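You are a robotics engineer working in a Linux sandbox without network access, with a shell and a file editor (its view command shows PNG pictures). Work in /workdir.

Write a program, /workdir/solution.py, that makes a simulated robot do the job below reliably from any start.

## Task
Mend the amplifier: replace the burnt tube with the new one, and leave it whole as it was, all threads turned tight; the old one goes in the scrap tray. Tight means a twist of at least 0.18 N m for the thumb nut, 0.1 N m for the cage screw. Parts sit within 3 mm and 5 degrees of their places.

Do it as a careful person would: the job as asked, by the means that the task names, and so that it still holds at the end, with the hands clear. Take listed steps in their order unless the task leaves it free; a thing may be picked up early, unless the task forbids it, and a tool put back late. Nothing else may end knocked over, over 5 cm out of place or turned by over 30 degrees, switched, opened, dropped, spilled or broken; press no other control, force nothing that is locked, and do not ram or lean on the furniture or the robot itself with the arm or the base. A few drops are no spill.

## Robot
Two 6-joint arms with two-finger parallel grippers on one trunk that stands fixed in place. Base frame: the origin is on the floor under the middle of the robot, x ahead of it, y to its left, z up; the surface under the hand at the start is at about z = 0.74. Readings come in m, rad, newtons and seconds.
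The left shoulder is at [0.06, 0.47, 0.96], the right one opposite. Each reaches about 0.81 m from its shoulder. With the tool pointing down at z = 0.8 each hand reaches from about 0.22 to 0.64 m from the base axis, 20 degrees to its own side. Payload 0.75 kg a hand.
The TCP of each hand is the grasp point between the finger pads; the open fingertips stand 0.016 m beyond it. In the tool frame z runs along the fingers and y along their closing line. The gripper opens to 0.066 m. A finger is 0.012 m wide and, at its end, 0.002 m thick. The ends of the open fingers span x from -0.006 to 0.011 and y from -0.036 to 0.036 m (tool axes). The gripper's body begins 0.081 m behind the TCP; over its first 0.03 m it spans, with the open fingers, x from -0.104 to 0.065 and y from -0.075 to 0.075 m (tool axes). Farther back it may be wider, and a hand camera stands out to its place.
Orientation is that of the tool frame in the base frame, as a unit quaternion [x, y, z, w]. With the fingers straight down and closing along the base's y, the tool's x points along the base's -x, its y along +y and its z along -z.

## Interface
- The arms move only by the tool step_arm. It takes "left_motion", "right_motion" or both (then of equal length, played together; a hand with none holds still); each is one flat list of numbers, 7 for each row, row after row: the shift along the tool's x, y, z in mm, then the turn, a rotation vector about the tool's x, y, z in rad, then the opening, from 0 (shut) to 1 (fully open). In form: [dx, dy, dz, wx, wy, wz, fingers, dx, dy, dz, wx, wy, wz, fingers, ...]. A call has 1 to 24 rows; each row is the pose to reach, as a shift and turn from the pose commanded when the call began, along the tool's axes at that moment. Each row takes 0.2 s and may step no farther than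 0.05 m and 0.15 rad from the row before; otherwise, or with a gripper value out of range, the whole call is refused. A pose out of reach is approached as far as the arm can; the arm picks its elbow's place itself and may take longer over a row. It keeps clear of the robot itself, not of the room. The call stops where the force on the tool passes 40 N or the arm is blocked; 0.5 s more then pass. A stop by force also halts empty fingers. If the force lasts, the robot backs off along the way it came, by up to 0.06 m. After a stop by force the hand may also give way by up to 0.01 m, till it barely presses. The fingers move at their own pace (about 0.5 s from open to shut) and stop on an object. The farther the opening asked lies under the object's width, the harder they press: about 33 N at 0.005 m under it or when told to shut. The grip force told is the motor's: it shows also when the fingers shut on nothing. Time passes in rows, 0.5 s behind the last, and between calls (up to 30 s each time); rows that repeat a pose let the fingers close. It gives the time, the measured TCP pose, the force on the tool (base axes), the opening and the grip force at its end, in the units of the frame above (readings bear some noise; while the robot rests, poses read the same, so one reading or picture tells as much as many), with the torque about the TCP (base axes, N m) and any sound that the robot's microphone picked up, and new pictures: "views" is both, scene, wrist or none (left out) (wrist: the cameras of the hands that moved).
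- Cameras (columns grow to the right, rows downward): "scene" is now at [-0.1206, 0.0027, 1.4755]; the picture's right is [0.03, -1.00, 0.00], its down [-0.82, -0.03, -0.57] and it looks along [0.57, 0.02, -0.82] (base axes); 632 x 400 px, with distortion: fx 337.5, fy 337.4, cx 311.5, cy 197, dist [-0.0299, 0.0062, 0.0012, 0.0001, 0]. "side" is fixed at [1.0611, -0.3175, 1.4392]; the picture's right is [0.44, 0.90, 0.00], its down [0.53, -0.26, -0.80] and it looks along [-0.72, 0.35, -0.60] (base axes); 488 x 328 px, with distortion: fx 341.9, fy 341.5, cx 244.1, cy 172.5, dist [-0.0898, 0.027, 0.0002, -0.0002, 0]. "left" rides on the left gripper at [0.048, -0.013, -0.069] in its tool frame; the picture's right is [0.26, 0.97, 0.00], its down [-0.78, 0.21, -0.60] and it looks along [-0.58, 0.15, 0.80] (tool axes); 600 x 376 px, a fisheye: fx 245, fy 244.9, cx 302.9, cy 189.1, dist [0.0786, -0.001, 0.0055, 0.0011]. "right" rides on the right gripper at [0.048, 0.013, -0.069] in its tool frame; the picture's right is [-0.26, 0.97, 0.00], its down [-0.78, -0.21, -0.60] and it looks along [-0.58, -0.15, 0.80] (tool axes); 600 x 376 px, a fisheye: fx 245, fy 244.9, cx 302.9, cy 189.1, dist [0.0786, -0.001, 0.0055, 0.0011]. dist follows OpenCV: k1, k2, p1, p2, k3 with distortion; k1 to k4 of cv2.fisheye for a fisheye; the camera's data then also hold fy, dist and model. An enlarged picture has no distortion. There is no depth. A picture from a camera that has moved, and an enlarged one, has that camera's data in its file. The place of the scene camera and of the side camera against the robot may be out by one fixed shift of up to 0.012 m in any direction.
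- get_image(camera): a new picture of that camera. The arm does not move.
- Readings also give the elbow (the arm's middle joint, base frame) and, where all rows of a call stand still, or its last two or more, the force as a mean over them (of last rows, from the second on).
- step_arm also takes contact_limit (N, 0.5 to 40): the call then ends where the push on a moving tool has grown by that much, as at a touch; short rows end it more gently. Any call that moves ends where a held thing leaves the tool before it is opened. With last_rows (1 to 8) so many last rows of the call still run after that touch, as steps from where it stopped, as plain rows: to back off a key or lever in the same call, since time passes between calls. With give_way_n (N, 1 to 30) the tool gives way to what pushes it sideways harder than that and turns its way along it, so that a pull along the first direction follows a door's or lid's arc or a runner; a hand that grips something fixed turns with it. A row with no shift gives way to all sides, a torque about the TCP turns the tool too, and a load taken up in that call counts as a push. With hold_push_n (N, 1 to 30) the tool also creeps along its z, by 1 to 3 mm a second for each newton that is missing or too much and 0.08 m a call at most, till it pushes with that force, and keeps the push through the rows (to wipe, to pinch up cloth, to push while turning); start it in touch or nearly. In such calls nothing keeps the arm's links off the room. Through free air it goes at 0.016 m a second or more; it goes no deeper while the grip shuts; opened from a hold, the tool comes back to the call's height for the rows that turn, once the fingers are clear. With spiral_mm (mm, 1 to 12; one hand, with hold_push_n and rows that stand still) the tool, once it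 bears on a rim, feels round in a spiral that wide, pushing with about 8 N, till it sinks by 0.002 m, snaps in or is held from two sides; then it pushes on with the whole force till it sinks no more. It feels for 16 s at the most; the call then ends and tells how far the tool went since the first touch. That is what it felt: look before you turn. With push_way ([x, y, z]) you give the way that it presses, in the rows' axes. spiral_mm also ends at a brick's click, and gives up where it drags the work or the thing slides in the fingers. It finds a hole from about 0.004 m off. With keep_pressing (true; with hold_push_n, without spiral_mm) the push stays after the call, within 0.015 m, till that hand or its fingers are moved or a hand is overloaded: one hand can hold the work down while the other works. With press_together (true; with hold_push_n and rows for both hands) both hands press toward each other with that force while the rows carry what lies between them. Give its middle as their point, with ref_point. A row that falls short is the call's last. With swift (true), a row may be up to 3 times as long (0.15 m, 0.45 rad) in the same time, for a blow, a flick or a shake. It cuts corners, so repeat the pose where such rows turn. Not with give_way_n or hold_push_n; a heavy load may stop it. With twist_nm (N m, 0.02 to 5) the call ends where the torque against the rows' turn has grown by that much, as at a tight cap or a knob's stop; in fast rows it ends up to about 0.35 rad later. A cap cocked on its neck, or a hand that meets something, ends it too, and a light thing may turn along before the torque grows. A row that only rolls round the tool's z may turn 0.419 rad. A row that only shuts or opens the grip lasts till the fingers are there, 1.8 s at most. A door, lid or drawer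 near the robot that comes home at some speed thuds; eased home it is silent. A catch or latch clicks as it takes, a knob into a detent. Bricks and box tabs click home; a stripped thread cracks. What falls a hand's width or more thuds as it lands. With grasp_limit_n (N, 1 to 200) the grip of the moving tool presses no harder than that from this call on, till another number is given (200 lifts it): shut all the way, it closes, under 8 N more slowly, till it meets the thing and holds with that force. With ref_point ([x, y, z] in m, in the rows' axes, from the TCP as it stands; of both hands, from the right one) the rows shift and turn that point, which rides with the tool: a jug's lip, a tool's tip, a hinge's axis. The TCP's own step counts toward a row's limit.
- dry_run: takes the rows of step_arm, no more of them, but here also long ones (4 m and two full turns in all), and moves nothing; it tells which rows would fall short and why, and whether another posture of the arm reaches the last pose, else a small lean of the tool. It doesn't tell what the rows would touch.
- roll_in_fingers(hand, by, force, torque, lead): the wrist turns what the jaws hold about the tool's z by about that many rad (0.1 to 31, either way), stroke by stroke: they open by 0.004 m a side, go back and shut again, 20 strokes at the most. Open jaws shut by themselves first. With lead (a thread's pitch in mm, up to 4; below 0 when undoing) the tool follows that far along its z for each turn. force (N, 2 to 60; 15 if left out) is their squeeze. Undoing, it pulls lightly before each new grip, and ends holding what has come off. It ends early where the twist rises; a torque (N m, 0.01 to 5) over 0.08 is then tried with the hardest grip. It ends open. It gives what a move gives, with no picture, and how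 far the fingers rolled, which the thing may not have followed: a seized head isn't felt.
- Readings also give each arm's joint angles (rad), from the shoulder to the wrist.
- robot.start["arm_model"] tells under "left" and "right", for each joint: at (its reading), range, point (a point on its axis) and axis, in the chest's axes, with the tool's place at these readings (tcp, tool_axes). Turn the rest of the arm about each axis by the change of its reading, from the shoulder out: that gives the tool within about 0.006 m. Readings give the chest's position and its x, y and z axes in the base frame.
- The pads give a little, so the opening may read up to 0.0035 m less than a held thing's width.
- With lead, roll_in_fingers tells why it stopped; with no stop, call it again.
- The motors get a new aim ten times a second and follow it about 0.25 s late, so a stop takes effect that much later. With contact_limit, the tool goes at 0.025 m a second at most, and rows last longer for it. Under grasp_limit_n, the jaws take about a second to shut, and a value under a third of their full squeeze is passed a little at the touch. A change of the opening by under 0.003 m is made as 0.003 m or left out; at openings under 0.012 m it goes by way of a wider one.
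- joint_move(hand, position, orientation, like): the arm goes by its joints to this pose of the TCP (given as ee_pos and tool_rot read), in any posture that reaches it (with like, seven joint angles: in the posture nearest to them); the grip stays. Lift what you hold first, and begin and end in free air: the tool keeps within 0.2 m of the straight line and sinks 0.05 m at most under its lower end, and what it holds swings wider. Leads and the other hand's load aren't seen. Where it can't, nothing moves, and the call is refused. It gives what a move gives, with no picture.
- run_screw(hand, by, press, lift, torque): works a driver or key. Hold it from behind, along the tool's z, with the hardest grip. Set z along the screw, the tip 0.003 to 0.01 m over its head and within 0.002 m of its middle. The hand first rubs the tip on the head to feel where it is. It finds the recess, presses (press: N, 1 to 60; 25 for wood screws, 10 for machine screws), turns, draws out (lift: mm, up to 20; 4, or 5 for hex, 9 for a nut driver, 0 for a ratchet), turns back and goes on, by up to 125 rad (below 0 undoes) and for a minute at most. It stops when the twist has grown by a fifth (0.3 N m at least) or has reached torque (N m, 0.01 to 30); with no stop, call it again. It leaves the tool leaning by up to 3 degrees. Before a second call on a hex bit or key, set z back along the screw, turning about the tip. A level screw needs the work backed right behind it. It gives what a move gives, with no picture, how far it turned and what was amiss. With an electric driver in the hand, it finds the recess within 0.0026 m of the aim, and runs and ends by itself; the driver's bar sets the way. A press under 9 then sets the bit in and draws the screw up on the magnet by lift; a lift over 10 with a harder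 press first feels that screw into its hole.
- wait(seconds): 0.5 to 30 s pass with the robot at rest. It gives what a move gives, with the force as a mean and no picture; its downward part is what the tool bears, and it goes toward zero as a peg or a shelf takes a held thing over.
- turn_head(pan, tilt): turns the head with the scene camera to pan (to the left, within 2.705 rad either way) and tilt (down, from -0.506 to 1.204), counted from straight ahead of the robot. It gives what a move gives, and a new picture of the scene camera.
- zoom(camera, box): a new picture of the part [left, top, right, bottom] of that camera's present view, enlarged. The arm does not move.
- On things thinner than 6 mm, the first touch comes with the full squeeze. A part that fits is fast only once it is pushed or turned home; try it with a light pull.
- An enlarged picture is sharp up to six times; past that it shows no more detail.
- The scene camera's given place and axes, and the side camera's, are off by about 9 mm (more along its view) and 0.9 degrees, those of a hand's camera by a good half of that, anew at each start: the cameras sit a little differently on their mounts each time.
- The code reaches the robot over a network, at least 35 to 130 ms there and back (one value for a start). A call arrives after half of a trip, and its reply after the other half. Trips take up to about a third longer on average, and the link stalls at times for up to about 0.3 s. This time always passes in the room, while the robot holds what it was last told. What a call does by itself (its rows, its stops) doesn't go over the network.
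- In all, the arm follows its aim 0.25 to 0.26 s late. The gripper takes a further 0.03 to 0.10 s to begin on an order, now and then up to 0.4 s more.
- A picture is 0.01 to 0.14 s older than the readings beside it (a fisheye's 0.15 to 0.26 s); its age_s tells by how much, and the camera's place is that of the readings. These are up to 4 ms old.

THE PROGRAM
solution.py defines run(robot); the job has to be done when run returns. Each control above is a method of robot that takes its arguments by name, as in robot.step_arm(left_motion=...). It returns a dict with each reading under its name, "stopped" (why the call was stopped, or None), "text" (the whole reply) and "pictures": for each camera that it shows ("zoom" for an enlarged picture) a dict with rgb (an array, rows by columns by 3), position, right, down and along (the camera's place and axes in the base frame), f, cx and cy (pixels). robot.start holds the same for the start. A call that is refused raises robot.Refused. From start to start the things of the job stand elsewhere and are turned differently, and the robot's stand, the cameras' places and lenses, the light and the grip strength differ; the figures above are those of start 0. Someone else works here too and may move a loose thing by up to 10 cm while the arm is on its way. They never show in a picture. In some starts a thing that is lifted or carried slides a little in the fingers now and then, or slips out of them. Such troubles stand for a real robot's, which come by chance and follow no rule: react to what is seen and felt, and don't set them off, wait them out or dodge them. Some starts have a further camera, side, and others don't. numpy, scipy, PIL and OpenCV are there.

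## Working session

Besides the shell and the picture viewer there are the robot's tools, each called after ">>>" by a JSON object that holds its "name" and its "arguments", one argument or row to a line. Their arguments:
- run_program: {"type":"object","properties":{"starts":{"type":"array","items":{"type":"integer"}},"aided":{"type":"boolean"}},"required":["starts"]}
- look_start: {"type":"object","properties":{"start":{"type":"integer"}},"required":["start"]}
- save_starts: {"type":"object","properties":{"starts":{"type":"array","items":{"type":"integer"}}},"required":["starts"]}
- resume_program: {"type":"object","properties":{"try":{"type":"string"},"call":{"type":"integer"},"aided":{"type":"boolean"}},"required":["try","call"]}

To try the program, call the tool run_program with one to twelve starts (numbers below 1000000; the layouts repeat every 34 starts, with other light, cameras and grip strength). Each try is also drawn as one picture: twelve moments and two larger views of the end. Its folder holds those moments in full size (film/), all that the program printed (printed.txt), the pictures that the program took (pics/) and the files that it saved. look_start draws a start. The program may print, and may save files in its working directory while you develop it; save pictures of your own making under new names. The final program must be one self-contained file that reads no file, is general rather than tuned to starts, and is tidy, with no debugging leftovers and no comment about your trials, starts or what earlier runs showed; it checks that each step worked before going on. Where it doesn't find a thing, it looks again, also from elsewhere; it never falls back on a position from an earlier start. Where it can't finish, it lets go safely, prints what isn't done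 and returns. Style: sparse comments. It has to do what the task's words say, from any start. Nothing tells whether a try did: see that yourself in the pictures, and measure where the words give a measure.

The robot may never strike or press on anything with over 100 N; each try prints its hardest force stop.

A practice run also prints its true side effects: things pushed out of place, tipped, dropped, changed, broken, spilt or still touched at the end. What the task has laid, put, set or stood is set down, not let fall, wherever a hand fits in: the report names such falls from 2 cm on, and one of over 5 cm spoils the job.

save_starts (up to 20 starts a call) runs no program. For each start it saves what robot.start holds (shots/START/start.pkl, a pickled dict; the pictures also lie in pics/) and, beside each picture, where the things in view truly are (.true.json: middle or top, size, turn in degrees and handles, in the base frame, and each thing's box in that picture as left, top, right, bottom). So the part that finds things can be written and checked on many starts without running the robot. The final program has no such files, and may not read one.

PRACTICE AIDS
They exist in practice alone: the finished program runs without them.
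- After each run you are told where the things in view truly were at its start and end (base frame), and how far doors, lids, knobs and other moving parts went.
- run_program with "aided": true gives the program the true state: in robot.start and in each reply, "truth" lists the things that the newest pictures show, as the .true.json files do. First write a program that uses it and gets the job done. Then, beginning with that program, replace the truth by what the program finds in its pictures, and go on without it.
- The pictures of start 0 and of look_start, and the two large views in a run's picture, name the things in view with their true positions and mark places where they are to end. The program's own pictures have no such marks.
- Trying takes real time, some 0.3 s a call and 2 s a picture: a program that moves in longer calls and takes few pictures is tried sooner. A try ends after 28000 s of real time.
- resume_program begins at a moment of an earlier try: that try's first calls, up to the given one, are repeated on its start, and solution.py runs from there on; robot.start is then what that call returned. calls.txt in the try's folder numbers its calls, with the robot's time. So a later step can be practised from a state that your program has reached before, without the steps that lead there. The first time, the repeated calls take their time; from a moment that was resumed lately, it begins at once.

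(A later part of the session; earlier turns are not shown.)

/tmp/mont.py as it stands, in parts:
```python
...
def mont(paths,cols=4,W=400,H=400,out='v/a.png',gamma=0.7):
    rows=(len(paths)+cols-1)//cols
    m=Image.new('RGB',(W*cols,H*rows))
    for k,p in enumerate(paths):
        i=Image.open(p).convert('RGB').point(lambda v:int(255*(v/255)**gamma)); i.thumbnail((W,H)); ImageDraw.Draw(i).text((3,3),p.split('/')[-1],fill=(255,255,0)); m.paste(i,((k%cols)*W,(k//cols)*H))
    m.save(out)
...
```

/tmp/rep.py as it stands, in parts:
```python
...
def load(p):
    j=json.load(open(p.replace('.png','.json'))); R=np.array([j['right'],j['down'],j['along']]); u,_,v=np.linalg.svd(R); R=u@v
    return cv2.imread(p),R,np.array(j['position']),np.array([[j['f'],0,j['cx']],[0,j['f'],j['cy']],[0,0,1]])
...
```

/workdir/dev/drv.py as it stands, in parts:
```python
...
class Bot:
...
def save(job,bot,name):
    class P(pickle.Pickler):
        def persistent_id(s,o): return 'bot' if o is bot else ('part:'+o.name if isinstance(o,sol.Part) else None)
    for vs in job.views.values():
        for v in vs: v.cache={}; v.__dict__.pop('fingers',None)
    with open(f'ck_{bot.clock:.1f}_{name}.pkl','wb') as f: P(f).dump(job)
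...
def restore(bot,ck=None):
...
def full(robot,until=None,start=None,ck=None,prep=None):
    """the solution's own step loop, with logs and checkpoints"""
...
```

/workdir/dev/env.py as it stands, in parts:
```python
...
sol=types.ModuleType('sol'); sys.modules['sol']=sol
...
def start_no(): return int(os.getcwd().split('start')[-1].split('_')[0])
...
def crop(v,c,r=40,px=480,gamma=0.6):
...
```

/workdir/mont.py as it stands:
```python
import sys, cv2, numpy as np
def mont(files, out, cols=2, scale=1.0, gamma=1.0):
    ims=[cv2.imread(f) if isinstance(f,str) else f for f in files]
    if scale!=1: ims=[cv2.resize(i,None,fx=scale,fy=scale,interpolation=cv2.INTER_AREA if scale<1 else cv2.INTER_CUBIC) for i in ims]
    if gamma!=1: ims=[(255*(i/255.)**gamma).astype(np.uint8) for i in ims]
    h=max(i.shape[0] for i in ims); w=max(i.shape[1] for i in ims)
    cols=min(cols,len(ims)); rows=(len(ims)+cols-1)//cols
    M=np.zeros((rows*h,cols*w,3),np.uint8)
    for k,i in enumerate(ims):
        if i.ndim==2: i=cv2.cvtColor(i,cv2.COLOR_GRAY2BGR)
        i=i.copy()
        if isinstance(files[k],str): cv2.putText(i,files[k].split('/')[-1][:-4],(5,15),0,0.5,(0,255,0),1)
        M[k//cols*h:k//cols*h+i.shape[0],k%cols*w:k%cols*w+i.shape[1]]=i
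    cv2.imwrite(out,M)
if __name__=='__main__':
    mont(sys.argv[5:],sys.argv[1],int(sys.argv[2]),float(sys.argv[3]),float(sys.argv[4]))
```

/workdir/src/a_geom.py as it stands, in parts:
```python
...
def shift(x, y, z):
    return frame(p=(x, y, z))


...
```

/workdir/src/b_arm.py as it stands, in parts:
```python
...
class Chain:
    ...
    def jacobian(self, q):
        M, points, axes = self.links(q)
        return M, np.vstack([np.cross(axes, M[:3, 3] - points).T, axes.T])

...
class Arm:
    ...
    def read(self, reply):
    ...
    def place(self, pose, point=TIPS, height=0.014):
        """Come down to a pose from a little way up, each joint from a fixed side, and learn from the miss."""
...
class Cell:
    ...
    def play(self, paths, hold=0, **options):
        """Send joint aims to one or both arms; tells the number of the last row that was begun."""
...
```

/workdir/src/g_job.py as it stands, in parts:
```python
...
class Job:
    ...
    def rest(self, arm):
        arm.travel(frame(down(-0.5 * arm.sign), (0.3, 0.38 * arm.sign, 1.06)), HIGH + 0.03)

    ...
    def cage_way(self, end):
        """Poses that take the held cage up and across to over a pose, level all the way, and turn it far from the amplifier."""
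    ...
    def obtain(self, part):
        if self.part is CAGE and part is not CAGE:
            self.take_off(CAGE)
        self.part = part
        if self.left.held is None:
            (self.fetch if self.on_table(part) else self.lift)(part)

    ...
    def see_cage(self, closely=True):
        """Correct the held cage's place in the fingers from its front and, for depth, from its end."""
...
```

```bash
cd /workdir && awk '/===== cageon/{p=1} p' runs/103_start589/log.txt | grep -v "^# fit\|zoom" | sed -n 28,85p | cut -c1-190; echo; awk '/===== cageon/{p=1} p' runs/103_start452/log.txt | grep -v "^# fit\|zoom" | sed -n 42,75p | cut -c1-190
```

```text
#   miss [-0.9  0.2 -6.4] bias [-0.5  0.1 -5.8]
593 1074.5 l place<hover<line_up_cage n=7 tip=[409.  -51.3 953.7] tilt=[  0.3 -42.8] q6=-1.180 bend=1.09 w=13.7 sq=33 F=[ 3.2 -3.5  2.4] stops so far: 1, the hardest at 40 N
#   miss [ 0.   0.3 -0.8] bias [-0.5  0.2 -6.2]
594 1075.7 l lower<line_up_cage<cage_on n=3 tip=[408.8 -50.8 947.8] tilt=[  0.3 -42.8] q6=-1.200 bend=1.10 w=13.7 sq=33 F=[ 2.3 -3.   1.5] stops so far: 1, the hardest at 40 N
# heads 1.63 [[0.8, -1.8, 16.9], [-0.5, -0.3, 18.6]] [ 0.4  0.1 -0.6] frame [[-0.4, -1.6, 16.9], [-0.3, 0.2, 18.6]]
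597 1077.3 l lower<line_up_cage<cage_on n=3 tip=[409.7 -51.5 943.7] tilt=[  0.4 -42.9] q6=-1.209 bend=1.10 w=13.7 sq=34 F=[ 2.2 -2.3  2.1] stops so far: 1, the hardest at 40 N
# heads 1.62 [[1.5, -1.4, 12.9], [0.2, 0.8, 14.5]] [ 0.4  0.2 -0.6] frame [[0.3, -1.1, 12.9], [0.4, 1.0, 14.5]]
600 1079.7 l place<hover<line_up_cage n=7 tip=[408.1 -51.3 950.3] tilt=[ -0.3 -42.6] q6=-1.185 bend=1.08 w=13.7 sq=33 F=[-1.2  1.8 -0.2] stops so far: 1, the hardest at 40 N
#   miss [1.  0.9 1.8] bias [ 0.1  0.7 -4.7]
601 1081.6 l place<hover<line_up_cage n=7 tip=[410.1 -51.1 953.9] tilt=[ -0.3 -42.6] q6=-1.178 bend=1.07 w=13.7 sq=33 F=[ 2.  -2.3  1.4] stops so far: 1, the hardest at 40 N
#   miss [-1.   0.6 -1.9] bias [-0.5  0.9 -6.4]
602 1083.6 l place<hover<line_up_cage n=7 tip=[408.7 -51.9 951. ] tilt=[ -0.3 -42.5] q6=-1.180 bend=1.07 w=13.7 sq=33 F=[ 1.3 -2.7  1.7] stops so far: 1, the hardest at 40 N
#   miss [0.4 1.4 1. ] bias [-0.3  1.9 -5.8]
603 1085.6 l place<hover<line_up_cage n=7 tip=[407.6 -51.3 949.2] tilt=[ -0.3 -42.6] q6=-1.189 bend=1.08 w=13.7 sq=33 F=[ 3.3 -4.5  1.1] stops so far: 1, the hardest at 40 N
#   miss [1.5 0.8 2.8] bias [ 0.7  2.3 -3.3]
604 1087.6 l place<hover<line_up_cage n=7 tip=[409.1 -50.3 951.4] tilt=[ -0.4 -42.5] q6=-1.182 bend=1.07 w=13.7 sq=33 F=[ 3.6 -4.5  1. ] stops so far: 1, the hardest at 40 N
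#   miss [-0.  -0.2  0.6] bias [ 0.7  2.2 -3. ]
605 1088.8 l lower<line_up_cage<cage_on n=3 tip=[409.8 -49.7 949.8] tilt=[ -0.3 -42.7] q6=-1.196 bend=1.08 w=13.7 sq=33 F=[ 1.8 -1.2  1.4] stops so far: 1, the hardest at 40 N
# heads 1.62 [[-0.6, 0.9, 18.9], [-1.5, -0.5, 20.1]] [0.3 0.1 0.1] frame [[-1.7, 0.4, 18.8], [-1.6, -0.3, 20.1]]
608 1090.3 l lower<line_up_cage<cage_on n=3 tip=[409.8 -49.1 945.9] tilt=[ -0.4 -42.7] q6=-1.211 bend=1.09 w=13.7 sq=33 F=[ 1.9 -3.9  2.3] stops so far: 1, the hardest at 40 N
# heads 1.62 [[-1.0, 0.7, 15.3], [-2.1, -0.4, 16.2]] [ 0.2 -0.   0.2] frame [[-2.0, 0.9, 15.3], [-1.9, -0.1, 16.2]]
611 1092.6 l place<hover<line_up_cage n=7 tip=[409.6 -51.3 954.5] tilt=[ -0.1 -42.5] q6=-1.167 bend=1.07 w=13.7 sq=33 F=[ 2.  -1.6  1.1] stops so far: 1, the hardest at 40 N
#   miss [-0.5 -0.3 -4.8] bias [ 0.5  2.1 -7.3]
612 1094.6 l place<hover<line_up_cage n=7 tip=[410.6 -50.7 947.8] tilt=[ -0.1 -42.5] q6=-1.189 bend=1.08 w=13.7 sq=32 F=[ 1.7 -2.9  2.4] stops so far: 1, the hardest at 40 N
#   miss [-1.6 -0.9  1.9] bias [-0.7  1.7 -6.4]
613 1096.6 l place<hover<line_up_cage n=7 tip=[408.6 -52.2 946.9] tilt=[ -0.1 -42.4] q6=-1.180 bend=1.08 w=13.7 sq=33 F=[ 3.1 -5.   1.9] stops so far: 1, the hardest at 40 N
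#   miss [0.4 0.6 2.8] bias [-0.5  1.9 -3.9]
614 1097.6 l lower<line_up_cage<cage_on n=2 tip=[408.5 -50.7 943.5] tilt=[ -0.1 -42.3] q6=-1.189 bend=1.09 w=13.7 sq=33 F=[-1.7  2.   0.1] stops so far: 1, the hardest at 40 N
# heads 1.52 [[-2.6, 1.2, 7.2], [-0.3, -1.2, 9.0]] [0.5 0.2 0.1] frame [[-0.4, -0.5, 7.2], [-0.3, -1.2, 9.0]]
617 1100.0 l place<hover<line_up_cage n=7 tip=[409.6 -51.7 958.8] tilt=[  0.2 -42.2] q6=-1.127 bend=1.05 w=13.7 sq=33 F=[ 3.4 -3.2  2.9] stops so far: 1, the hardest at 40 N
#   miss [-0.4 -0.9 -2.9] bias [-0.7  1.4 -5.3]
618 1101.9 l place<hover<line_up_cage n=7 tip=[409.8 -53.9 955.8] tilt=[  0.1 -42.2] q6=-1.133 bend=1.05 w=13.7 sq=33 F=[-2.2  0.9 -0.2] stops so far: 1, the hardest at 40 N
#   miss [-0.5  1.3  0.1] bias [-0.9  2.3 -5.3]
619 1103.9 l place<hover<line_up_cage n=7 tip=[408.7 -53.1 955.8] tilt=[  0.2 -42.3] q6=-1.143 bend=1.06 w=13.7 sq=33 F=[ 1.5 -1.4  2.1] stops so far: 1, the hardest at 40 N
#   miss [0.4 0.5 0.1] bias [-0.8  2.5 -5.3]
620 1105.1 l lower<line_up_cage<cage_on n=3 tip=[409.5 -52.3 952.1] tilt=[  0.1 -42.3] q6=-1.155 bend=1.06 w=13.7 sq=33 F=[ 3.1 -3.3  2.9] stops so far: 1, the hardest at 40 N
# heads 1.6 [[-3.1, -1.0, 18.7], [1.7, 0.8, 15.9]] [-0.7 -0.   0.1] frame [[0.9, 0.4, 18.6], [1.0, -0.2, 15.9]]
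623 1107.4 l place<hover<line_up_cage n=7 tip=[407.2 -52.7 957.3] tilt=[ -0.1 -42.5] q6=-1.151 bend=1.07 w=13.7 sq=33 F=[ 0.  -0.8  1.3] stops so far: 1, the hardest at 40 N
#   miss [ 2.1 -0.3 -1.5] bias [ 1.2  2.3 -6.4]
624 1109.4 l place<hover<line_up_cage n=7 tip=[407.7 -53.9 955.5] tilt=[ -0.2 -42.5] q6=-1.154 bend=1.06 w=13.7 sq=33 F=[ 3.3 -2.6  2.1] stops so far: 1, the hardest at 40 N
#   miss [1.5 0.8 0.2] bias [ 2.3  2.8 -6.3]
625 1111.4 l place<hover<line_up_cage n=7 tip=[411.6 -50.9 955.8] tilt=[ -0.1 -42.5] q6=-1.166 bend=1.06 w=13.7 sq=33 F=[ 3.2 -3.   2. ] stops so far: 1, the hardest at 40 N
#   miss [-2.4 -2.1  0. ] bias [ 0.1  0.9 -6.3]
626 1113.3 l place<hover<line_up_cage n=7 tip=[409.9 -54.4 957.9] tilt=[ -0.1 -42.6] q6=-1.146 bend=1.05 w=13.7 sq=33 F=[ 2.9 -2.3  2.6] stops so far: 1, the hardest at 40 N
#   miss [-0.7  1.4 -2.1] bias [-0.2  1.9 -8.1]
627 1115.3 l place<hover<line_up_cage n=7 tip=[408.7 -52.2 950.3] tilt=[ -0.1 -42.5] q6=-1.169 bend=1.07 w=13.7 sq=33 F=[ 3.  -4.2  1.5] stops so far: 1, the hardest at 40 N
#   miss [ 0.5 -0.8  5.5] bias [ 0.   1.5 -5.4]
628 1117.3 l place<hover<line_up_cage n=7 tip=[408.7 -52.7 953. ] tilt=[ -0.1 -42.5] q6=-1.162 bend=1.07 w=13.7 sq=33 F=[ 2.5 -3.   1.2] stops so far: 1, the hardest at 40 N
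#   miss [ 0.5 -0.3  2.8] bias [ 0.2  1.3 -2.9]
629 1118.3 l lower<line_up_cage<cage_on n=2 tip=[408.9 -52.5 952.5] tilt=[ -0.1 -42.5] q6=-1.165 bend=1.07 w=13.7 sq=33 F=[-0.5 -0.4  1.4] stops so far: 1, the hardest at 40 N
# heads 1.61 [[-2.8, -1.3, 18.0], [2.2, 0.2, 16.7]] [-0.3 -0.2  0.1] frame [[1.2, -0.2, 18.0], [1.2, -0.7, 16.7]]
632 1120.6 l place<hover<line_up_cage n=7 tip=[410.7 -52.4 956.7] tilt=[ -0.2 -42.6] q6=-1.163 bend=1.06 w=13.7 sq=33 F=[-4.8  3.2 -3.5] stops so far: 1, the hardest at 40 N
#   miss [-1.2 -0.8 -1.2] bias [-0.5  1.  -3.6]
633 1122.6 l place<hover<line_up_cage n=7 tip=[406.9 -54.6 955.1] tilt=[ -0.3 -42.6] q6=-1.157 bend=1.06 w=13.7 sq=33 F=[ 5.4 -5.5  0.9] stops so far: 1, the hardest at 40 N
#   miss [2.8 1.4 0.5] bias [ 2.   1.9 -3.5]
634 1124.6 l place<hover<line_up_cage n=7 tip=[409.5 -52.  957.1] tilt=[ -0.5 -42.5] q6=-1.157 bend=1.05 w=13.7 sq=33 F=[ 4.9 -4.2  1.5] stops so far: 1, the hardest at 40 N
#   miss [ 0.1 -1.3 -1.6] bias [ 2.   1.1 -4.6]
635 1126.6 l place<hover<line_up_cage n=7 tip=[411.1 -55.1 958. ] tilt=[ -0.1 -42.7] q6=-1.159 bend=1.04 w=13.7 sq=34 F=[ 2.1 -3.   2.2] stops so far: 1, the hardest at 40 N

#   miss [-1.6 -0.5  0.8] bias [-0.1  1.7 -4.9]
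640 1203.5 l place<hover<line_up_cage n=7 tip=[351.7 -50.4 945.2] tilt=[  0.5 -34.1] q6=-0.896 bend=1.12 w=12.2 sq=33 F=[ 2.6 -4.2  0.6] 
#   miss [2.4 0.2 3.5] bias [ 2.   1.8 -1.8]
641 1205.5 l place<hover<line_up_cage n=7 tip=[355.9 -48.6 948.3] tilt=[  0.8 -34.1] q6=-0.894 bend=1.11 w=12.2 sq=33 F=[ 3.2 -4.6  1.8] 
#   miss [-1.8 -1.6  0.4] bias [ 1.2  0.5 -1.6]
642 1207.5 l place<hover<line_up_cage n=7 tip=[354.3 -49.6 949. ] tilt=[  0.7 -34.2] q6=-0.892 bend=1.11 w=12.2 sq=32 F=[ 1.9 -3.5 -0.5] 
#   miss [-0.2 -0.7 -0.3] bias [ 1.1  0.2 -1.7]
643 1208.8 l lower<line_up_cage<cage_on n=3 tip=[354.8 -50.3 948.7] tilt=[  0.7 -34.4] q6=-0.899 bend=1.11 w=12.2 sq=33 F=[-1.5  0.3  1.9] 
# heads 1.66 [[0.8, 0.6, 19.5], [-0.3, -0.9, 22.6]] [ 0.8 -0.3  0.6] frame [[0.8, 0.8, 19.5], [0.7, -1.7, 22.6]]
646 1210.4 l lower<line_up_cage<cage_on n=3 tip=[355.1 -50.2 944.4] tilt=[  0.8 -34.4] q6=-0.906 bend=1.12 w=12.2 sq=33 F=[ 0.2 -1.3  2.9] 
# heads 1.66 [[0.7, 0.9, 14.7], [-0.4, -0.6, 18.7]] [ 1.1 -0.3  0.5] frame [[0.7, 0.9, 14.7], [0.5, -1.2, 18.7]]
649 1212.8 l place<hover<line_up_cage n=7 tip=[355.1 -50.5 951.5] tilt=[  1.1 -34. ] q6=-0.873 bend=1.10 w=12.2 sq=33 F=[ 0.6 -2.2  3.3] 
#   miss [-1.1  0.4 -5.8] bias [ 0.5  0.3 -6.9]
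650 1214.9 l place<hover<line_up_cage n=7 tip=[354.1 -50.7 944. ] tilt=[  1.4 -33.8] q6=-0.873 bend=1.12 w=12.2 sq=33 F=[-2.7  4.3 -0.7] 
#   miss [-0.   0.5  1.7] bias [ 0.4  0.6 -6.1]
651 1216.2 l lower<line_up_cage<cage_on n=3 tip=[354.3 -50.5 939.3] tilt=[  1.2 -33.8] q6=-0.886 bend=1.13 w=12.2 sq=33 F=[-2.2  1.8  1.4] 
# heads 1.65 [[1.1, -1.2, 10.9], [-0.1, -1.0, 12.9]] [ 0.5 -0.3  0. ] frame [[1.0, -1.0, 10.9], [0.8, -1.4, 12.9]]
654 1217.8 l lower<line_up_cage<cage_on n=3 tip=[355.7 -50.7 936.5] tilt=[  1.2 -33.9] q6=-0.895 bend=1.13 w=12.2 sq=34 F=[ 1.  -2.7  2.5] 
# heads 1.65 [[0.3, 0.2, 8.2], [0.2, 0.5, 9.9]] [ 0.5 -0.4  0. ] frame [[1.1, 0.5, 8.2], [1.0, 0.0, 9.9]]
657 1219.4 l lower<screws_enter<line_up_cage n=3 tip=[355.4 -49.6 930.7] tilt=[  1.1 -33.7] q6=-0.903 bend=1.14 w=12.2 sq=33 F=[-2.7  3.   1.2] 
# heads 1.35 [[-0.4, 2.2, 3.5], [2.1, -0.7, 3.3]] [-0.1 -0.2 -0.3] frame [[0.1, -0.8, 3.5], [-0.0, 0.1, 3.3]]
# tipped [np.False_, np.True_]
660 1221.2 l go<screws_enter<line_up_cage n=4 tip=[356.  -49.  935.6] tilt=[  0.9 -33.3] q6=-0.881 bend=1.12 w=12.2 sq=33 F=[  1.5  -2.1 -13.9] 
# heads 1.66 [[0.4, -0.3, 7.9], [0.9, 2.0, 9.0]] [ 0.3 -0.3 -0.1] frame [[0.7, 0.2, 7.9], [0.5, 0.4, 9.0]]
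663 1226.1 l lower<cage_on<attempt n=19 tip=[356.1 -51.4 928.5] tilt=[  1.3 -34.5] q6=-0.926 bend=1.15 w=12.2 sq=33 F=[ 2.2  1.5 10.5] 
# heads 1.19 [[-0.3, 3.6, 1.8], [2.6, 1.1, -0.1]] [-0.5 -0.2 -0.1] frame [[1.5, 0.4, 1.8], [1.4, 0.7, -0.1]]
666 1228.4 l set_grip<let_go<cage_on n=1 tip=[356.5 -50.7 928.2] tilt=[  1.3 -34.4] q6=-0.933 bend=1.15 w=34.2 sq=0 F=[-1.5  3.2 -1.1] 
667 1230.0 l go<let_go<cage_on n=5 tip=[356.5 -50.5 961.5] tilt=[  1.1 -34.7] q6=-0.887 bend=1.09 w=34.2 sq=0 F=[ 0.8 -1.3 -8.3] 
668 1233.0 r go<travel<rest n=12 tip=[ 298.8 -379.1 1044.6] tilt=[0.3 0.5] q6=-0.131 bend=1.73 w=66.0 sq=0 F=[10.9  4.5  5.4] 
669 1234.3 wait  
```

```bash
cd /workdir && ls runs/103_start589/pics | tail -50 | tr '\n' ' '; cat /tmp/mont.py; sed -n 1,30p dev/ck.py
```

```text
723_zoom.json 723_zoom.png 730_zoom.json 730_zoom.png 731_zoom.json 731_zoom.png 733_zoom.json 733_zoom.png 734_zoom.json 734_zoom.png 743_zoom.json 743_zoom.png 744_zoom.json 744_zoom.png 746_zoom.json 746_zoom.png 747_zoom.json 747_zoom.png 750_zoom.json 750_zoom.png 751_zoom.json 751_zoom.png 753_zoom.json 753_zoom.png 754_zoom.json 754_zoom.png 756_zoom.json 756_zoom.png 757_zoom.json 757_zoom.png 761_zoom.json 761_zoom.png 762_zoom.json 762_zoom.png 764_zoom.json 764_zoom.png 765_zoom.json 765_zoom.png 768_zoom.json 768_zoom.png 769_zoom.json 769_zoom.png 772_zoom.json 772_zoom.png 773_zoom.json 773_zoom.png 775_zoom.json 775_zoom.png 776_zoom.json 776_zoom.png import sys
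from PIL import Image, ImageDraw
def mont(paths,cols=4,W=400,H=400,out='v/a.png',gamma=0.7):
    rows=(len(paths)+cols-1)//cols
    m=Image.new('RGB',(W*cols,H*rows))
    for k,p in enumerate(paths):
        i=Image.open(p).convert('RGB').point(lambda v:int(255*(v/255)**gamma)); i.thumbnail((W,H)); ImageDraw.Draw(i).text((3,3),p.split('/')[-1],fill=(255,255,0)); m.paste(i,((k%cols)*W,(k//cols)*H))
    m.save(out)
def strip(run,nums,out='v/a.png',cols=3,part=0.45):
    ims=[]
    for n in nums:
        i=Image.open(f'{run}/pics/{n}_zoom.png').convert('RGB').point(lambda v:int(255*(v/255)**0.65))
        w,h=i.size; i=i.crop((0,0,w,int(h*part))); ImageDraw.Draw(i).text((3,3),str(n),fill=(255,255,0)); ims.append(i)
    W=max(i.size[0] for i in ims); H=max(i.size[1] for i in ims)
    m=Image.new('RGB',(W*cols,H*((len(ims)+cols-1)//cols)))
    for k,i in enumerate(ims): m.paste(i,((k%cols)*W,(k//cols)*H))
    print(m.size); m.save(out)
exec(open('/workdir/dev/drv.py').read())
class FakeBot:
    pass
def loadck(path):
    class U(pickle.Unpickler):
        def persistent_load(s,i): return FakeBot() if i=='bot' else next(p for p in vars(sol).values() if isinstance(p,sol.Part) and p.name==i[5:])
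    return U(open(path,'rb')).load()
def tabim(job):
    t=job.tables[job.left]
    im=np.dstack([np.nan_to_num(t.bright,nan=-2)*100+150]*3).clip(0,255).astype(np.uint8); im[t.room==0,2]=200; im=cv2.resize(im,None,fx=2,fy=2,interpolation=cv2.INTER_NEAREST)
    px=lambda p: tuple(int(v) for v in ((p[:2]-t.origin)/t.pitch*2)[::-1])
    for part,M in job.parked.items(): cv2.polylines(im,[np.array([px(p) for p in apply(M,np.array([(1,1,0),(1,-1,0),(-1,-1,0),(-1,1,0)])*part.size*MM/2)])],True,(0,255,0),2)
    pts=t.points(TABLE+0.03)
    for b in job.obstacles(job.left):
        c=np.array([[clearance(p[None],[b]) for p in row[::2]] for row in pts[::2]])
        m=cv2.resize((c<=0).astype(np.uint8),im.shape[1::-1],interpolation=cv2.INTER_NEAREST); cs=cv2.findContours(m,cv2.RETR_LIST,cv2.CHAIN_APPROX_SIMPLE)[0]; cv2.drawContours(im,cs,-1,(255,0,255),1)
    cv2.circle(im,px(job.left.chain.points[1]),6,(255,0,0),-1)
    return im[::-1,::-1]
sol.fit=_fit; fit=_fit; LOG=open('/dev/null','w')
```

```bash
cd /workdir && ls runs/103_start589/pics | grep png | awk -F_ '$1>630' | tr '\n' ' '; grep -n "" runs/103_start589/calls.txt | sed -n '608,618p' | cut -c1-150
```

```text
639_zoom.png 643_zoom.png 644_zoom.png 648_zoom.png 649_zoom.png 651_zoom.png 652_zoom.png 660_zoom.png 661_zoom.png 663_zoom.png 664_zoom.png 669_zoom.png 670_zoom.png 675_zoom.png 676_zoom.png 684_zoom.png 685_zoom.png 693_zoom.png 694_zoom.png 704_zoom.png 705_zoom.png 707_zoom.png 708_zoom.png 712_zoom.png 713_zoom.png 715_zoom.png 716_zoom.png 719_zoom.png 720_zoom.png 722_zoom.png 723_zoom.png 730_zoom.png 731_zoom.png 733_zoom.png 734_zoom.png 743_zoom.png 744_zoom.png 746_zoom.png 747_zoom.png 750_zoom.png 751_zoom.png 753_zoom.png 754_zoom.png 756_zoom.png 757_zoom.png 761_zoom.png 762_zoom.png 764_zoom.png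 765_zoom.png 768_zoom.png 769_zoom.png 772_zoom.png 773_zoom.png 775_zoom.png 776_zoom.png 608:608 1090.3 s step_arm
609:609 1090.3 s zoom
610:610 1090.4 s zoom
611:611 1092.6 s step_arm
612:612 1094.6 s step_arm
613:613 1096.6 s step_arm
614:614 1097.6 s step_arm
615:615 1097.7 s zoom
616:616 1097.7 s zoom
617:617 1100.0 s step_arm
618:618 1101.9 s step_arm
```

```bash
cd /workdir && rm -f v/a.png && python -c "
exec(open('/tmp/mont.py').read())
r='runs/103_start589'
print([Image.open(f'{r}/pics/{n}_zoom.png').size for n in (663,664)])
mont([f'{r}/pics/{n}_zoom.png' for n in (664,670,676,663,669,675)],3,640,520)
"
```

```text
[(600, 600), (632, 396)]
```

View /workdir/v/a.png

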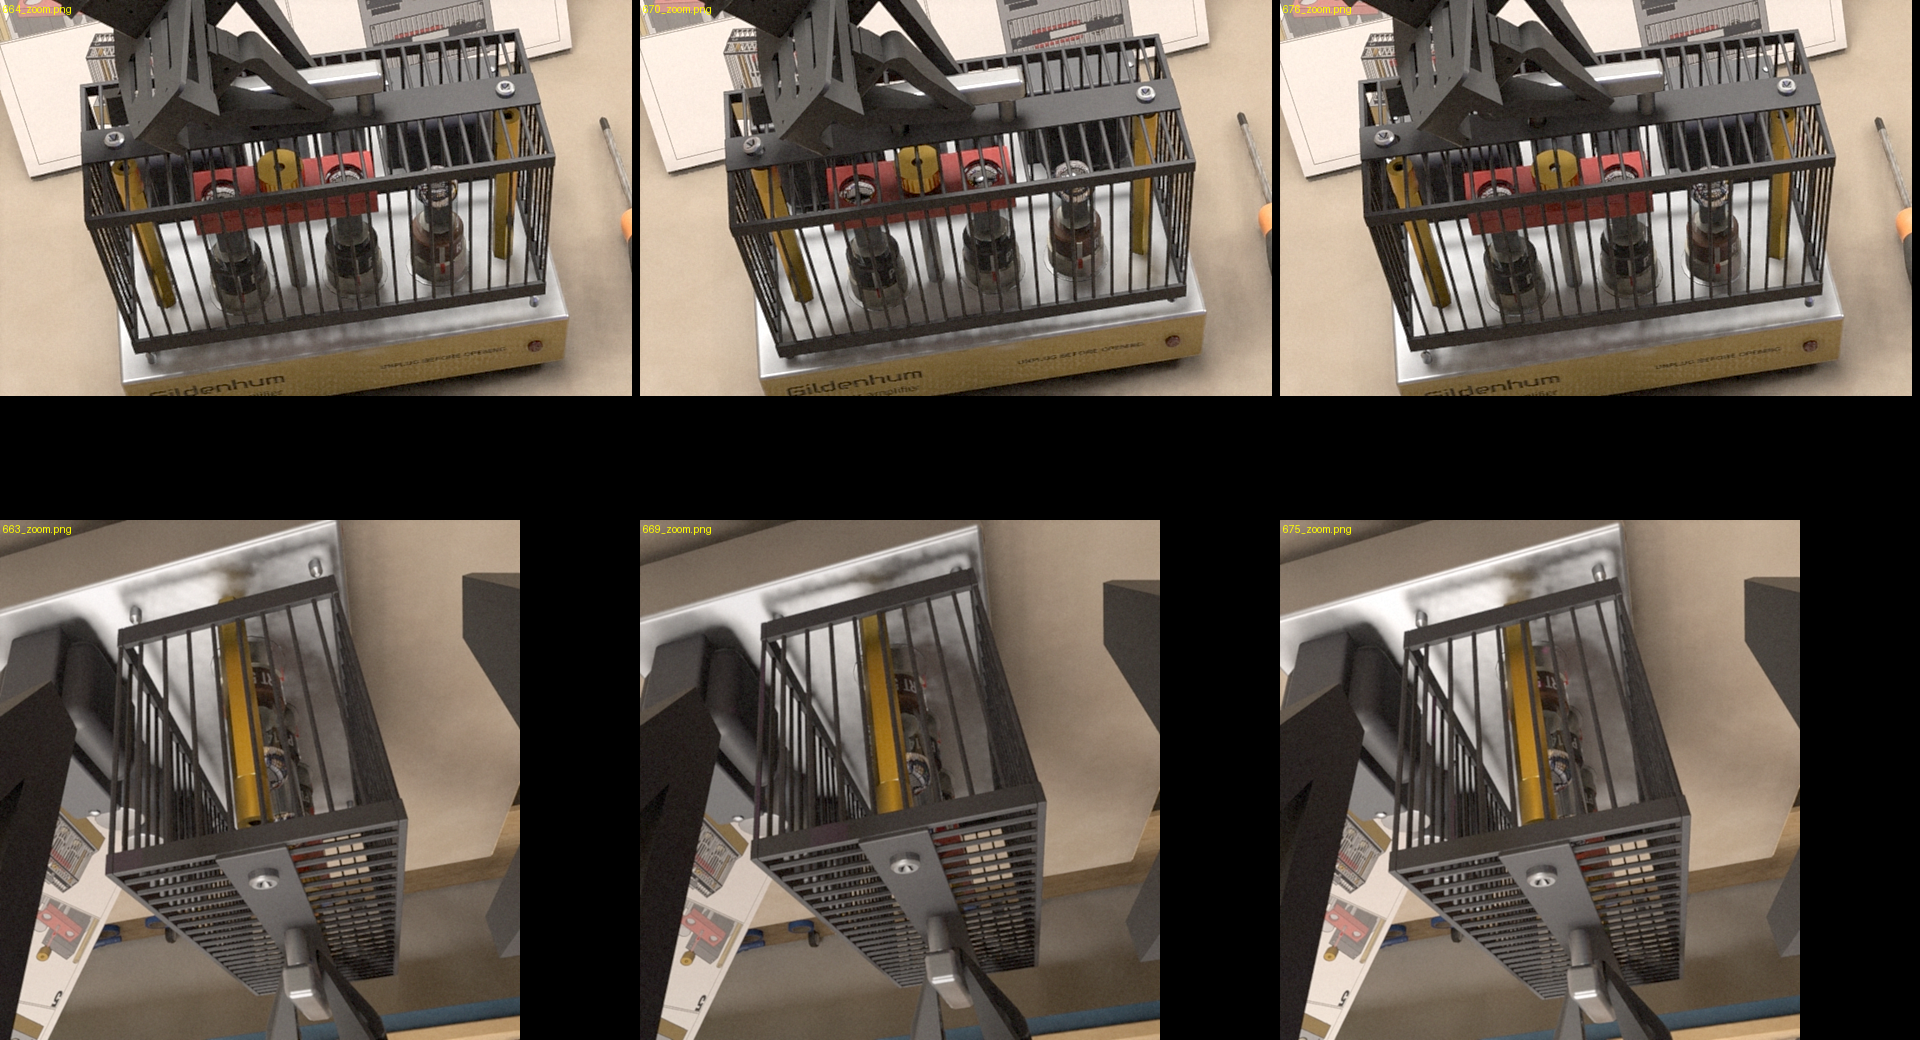

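```bash
cd /workdir && rm -f v/a.png && python -c "
from PIL import Image, ImageDraw
r='runs/103_start589'
ns=[(644,),(664,),(670,),(676,),(694,),(754,),(757,),(765,)]
m=Image.new('RGB',(1600,800))
for k,(n,) in enumerate(ns):
    i=Image.open(f'{r}/pics/{n}_zoom.png').convert('RGB').point(lambda v:int(255*(v/255)**0.6)).crop((70,100,160,190)).resize((400,400),Image.BICUBIC); ImageDraw.Draw(i).text((3,3),str(n),fill=(255,255,0)); m.paste(i,((k%4)*400,(k//4)*400))
m.save('v/a.png')
"
```

```text
(no output)
```

View /workdir/v/a.png

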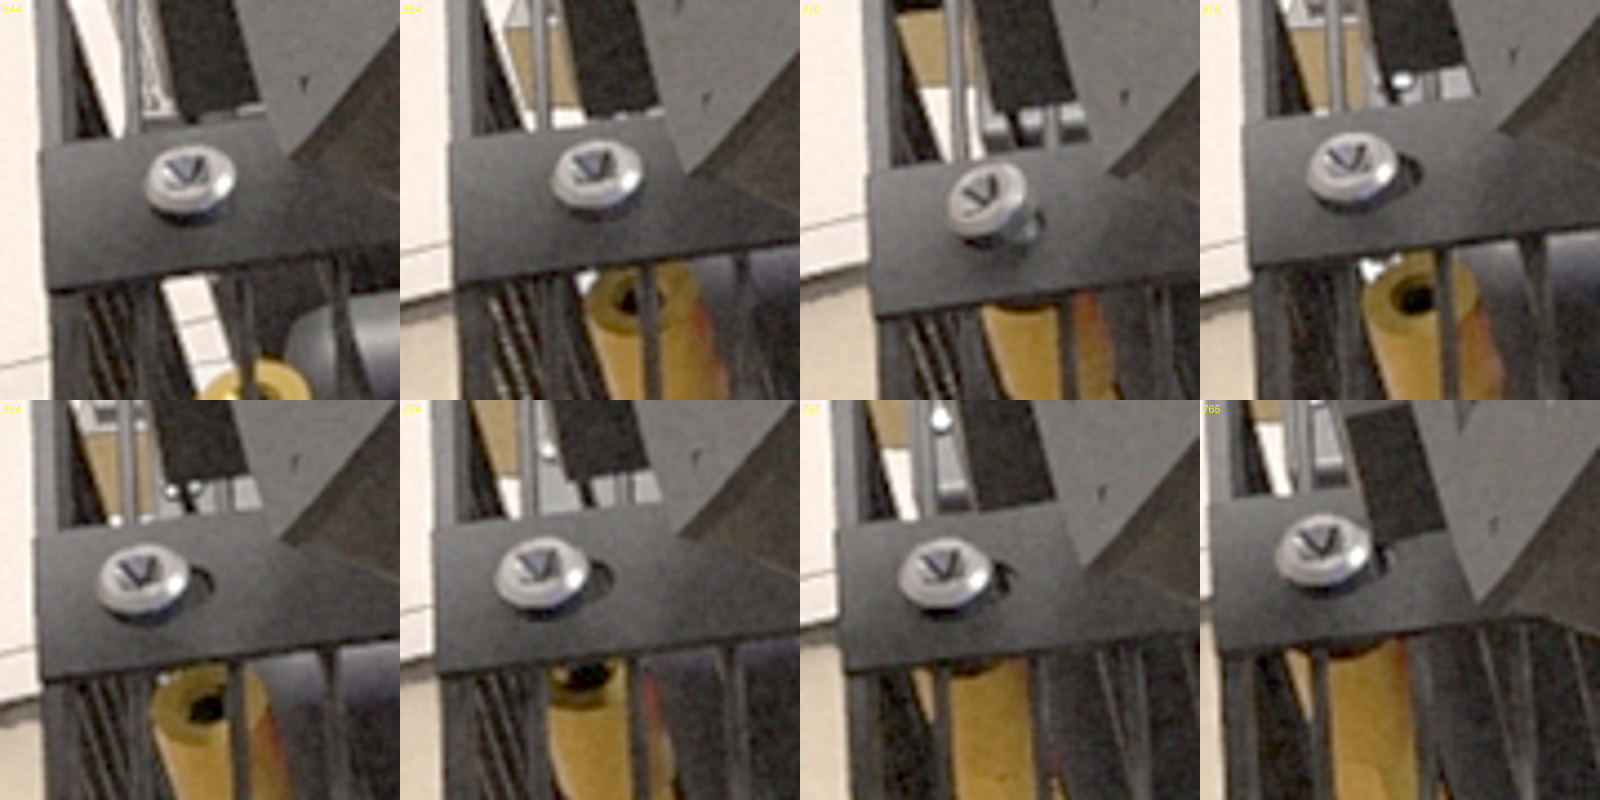

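```bash
cd /workdir && cp -r src old/src_103 && cat dev/sol_dev.py && for r in 589 452 521 646 650 647 640 596; do echo -n "$r: "; awk '/===== cageon/{print prev; exit} {prev=$0}' runs/103_start$r/log.txt | cut -c1-30; done
cat > solution.py <<'E'
exec(open('/workdir/dev/drv.py').read())
def creep(job):
    arm, amp = job.left, job.amp[job.left]
    job.rest(job.right); job.obtain(sol.CAGE)
    over = lambda up: amp @ shift(0, -0.0045, up) @ inv(arm.held)
    arm.load, (top, *across) = Z * 3.0, job.cage_way(over(0))
    arm.go(top, step=0.02); arm.go(*across, over(0.145), step=0.02, hold=2)
    job.see_cage(False); arm.bias = np.zeros(3)
    arm.go(over(0.145), over(0.07), step=0.012, hold=2)
    arm.place(over(0.06), arm.held[:3,3])
    print('J', (arm.chain.jacobian(arm.q)[1]).round(2), arm.q.round(2))
    q0,a0=arm.q.copy(),arm.aim.copy(); print('aim-q-sag',((a0-q0-arm.sag(q0))*1000).round(1))
    data=[]
    for joints,step,n in (([3,4,5],0.001,12),([0,2],np.array([0.0007,0.0018]),12),([1],0.003,0)):
        for s in [1]*n+[-1]*(2*n)+[1]*n if n else [1]*7+[-1]*18+[1]*14:
            aim=arm.aim.copy(); aim[joints]+=s*step; job.cell.play({arm:[aim]})
            data.append(np.r_[aim-a0,arm.q-q0])
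    np.save('creep.npy',data)
def run(robot):
    global LOG,BOT
    LOG=open('log.txt','w'); os.makedirs('f',exist_ok=True); bot=BOT=Bot(robot)
    job=bot.job=restore(bot,f'/workdir/runs/103_start{start_no()}/ck_*_p4.pkl')
    for a in job.cell.arms: a.read(robot.start)
    creep(job)
E
```

```text
exec(open('/workdir/dev/drv.py').read())
def run(robot): full(robot)
589: 567 1026.8 wait  stops so far:
452: 601 1144.9 wait  
521: 708 1283.3 wait  
646: 551 957.3 wait  
650: 591 1043.1 wait  
647: 534 1008.3 wait  stops so far:
640: 540 929.8 wait  
596: 544 1021.9 wait  
```

>>> {"name": "resume_program", "arguments": {
  "try": "103_start589",
  "call": 567
}}

```text
start 589: the program ran to its end; ended at 1176 s after 157 calls; force stops 1, the hardest at 40 N; side effects: pa cage is still touched; picture: runs/104_start589/film.png
truly, at the start (base frame, m): tube retainer bar middle [0.409, -0.016, 0.879], turned -90.0 degrees; tube cage middle [0.409, -0.04, 0.873], turned -90.0 degrees; rectifier tube middle [0.409, -0.106, 0.838], turned -90.0 degrees; tube middle [0.409, -0.052, 0.842], turned -90.0 degrees; tube middle [0.284, -0.078, 0.755], turned 104.0 degrees; thumb nut middle [0.409, -0.016, 0.893], turned -90.0 degrees; cage screw middle [0.409, 0.068, 0.916], turned -90.0 degrees; cage screw middle [0.409, -0.148, 0.916], turned -90.0 degrees; burnt tube middle [0.409, 0.02, 0.842], turned -90.0 degrees; scrap top [0.414, -0.411, 0.744], turned -58.0 degrees; cross screwdriver middle [0.46, -0.255, 0.755], turned 0.0 degrees; tube power amplifier middle [0.445, -0.04, 0.829], turned -90.0 degrees; scrap tray middle [0.414, -0.411, 0.756], turned -58.0 degrees; leaflet middle [0.704, -0.029, 0.873], turned -82.0 degrees
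truly, at the end (base frame, m): tube retainer bar middle [0.409, -0.016, 0.879], turned -91.0 degrees; tube cage middle [0.404, -0.04, 0.93], turned -90.0 degrees; rectifier tube middle [0.409, -0.106, 0.838], turned -90.0 degrees; tube middle [0.409, -0.052, 0.842], turned -90.0 degrees; tube middle [0.409, 0.02, 0.842], turned -91.0 degrees; thumb nut middle [0.409, -0.016, 0.893], turned -28.0 degrees; cage screw middle [0.404, 0.068, 0.972], turned 52.0 degrees; cage screw middle [0.405, -0.147, 0.974], turned 40.0 degrees; burnt tube middle [0.407, -0.41, 0.759], turned 144.0 degrees; scrap top [0.414, -0.411, 0.744], turned -58.0 degrees; tube power amplifier middle [0.445, -0.04, 0.829], turned -90.0 degrees; scrap tray middle [0.414, -0.411, 0.756], turned -58.0 degrees; cross screwdriver middle [0.46, -0.255, 0.755], turned 0.0 degrees; leaflet middle [0.704, -0.029, 0.873], turned -82.0 degrees
restored /workdir/runs/103_start589/ck_1026.8_p4.pkl
J [[-0.51  0.03 -0.12 -0.07 -0.18  0.  ]
 [-0.35 -0.04  0.13 -0.09  0.06  0.  ]
 [-0.   -0.61 -0.41  0.1  -0.07 -0.  ]
 [ 0.    0.72  0.72 -0.68  0.47 -0.01]
 [ 0.    0.69  0.69  0.71  0.59  0.75]
 [-1.    0.   -0.    0.15 -0.66  0.66]] [ 0.81  0.53  1.2   0.73  0.87 -1.06]
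aim-q-sag [  0.4  17.   21.1   0.7 -11.5  -8.4]
```

```bash
cd /workdir && rm -f v/a.png && cat > /tmp/cp.py <<'E'
import numpy as np, cv2, sys
d=np.load(sys.argv[1])*1000
im=np.full((800,1500,3),255,np.uint8)
for j in range(6):
    x0,y0=(j%3)*500,(j//3)*400
    a,q=d[:,j],d[:,6+j]; s=max(np.abs(a).max(),np.abs(q).max())*1.1
    P=lambda x,y:(int(x0+250+x/s*190),int(y0+200-y/s*190))
    cv2.line(im,P(-s,0),P(s,0),(200,200,200)); cv2.line(im,P(0,-s),P(0,s),(200,200,200))
    for k in range(1,len(d)): cv2.line(im,P(a[k-1],q[k-1]),P(a[k],q[k]),(255,0,0) if k<48 else (0,140,0) if k<96 else (0,0,255),1); cv2.circle(im,P(a[k],q[k]),2,(0,0,0),-1)
    cv2.putText(im,f'j{j} +-{s:.1f} mrad',(x0+10,y0+20),0,0.6,(0,0,0))
cv2.imwrite('v/a.png',im)
E
python /tmp/cp.py runs/104_start589/creep.npy
```

```text
(no output)
```

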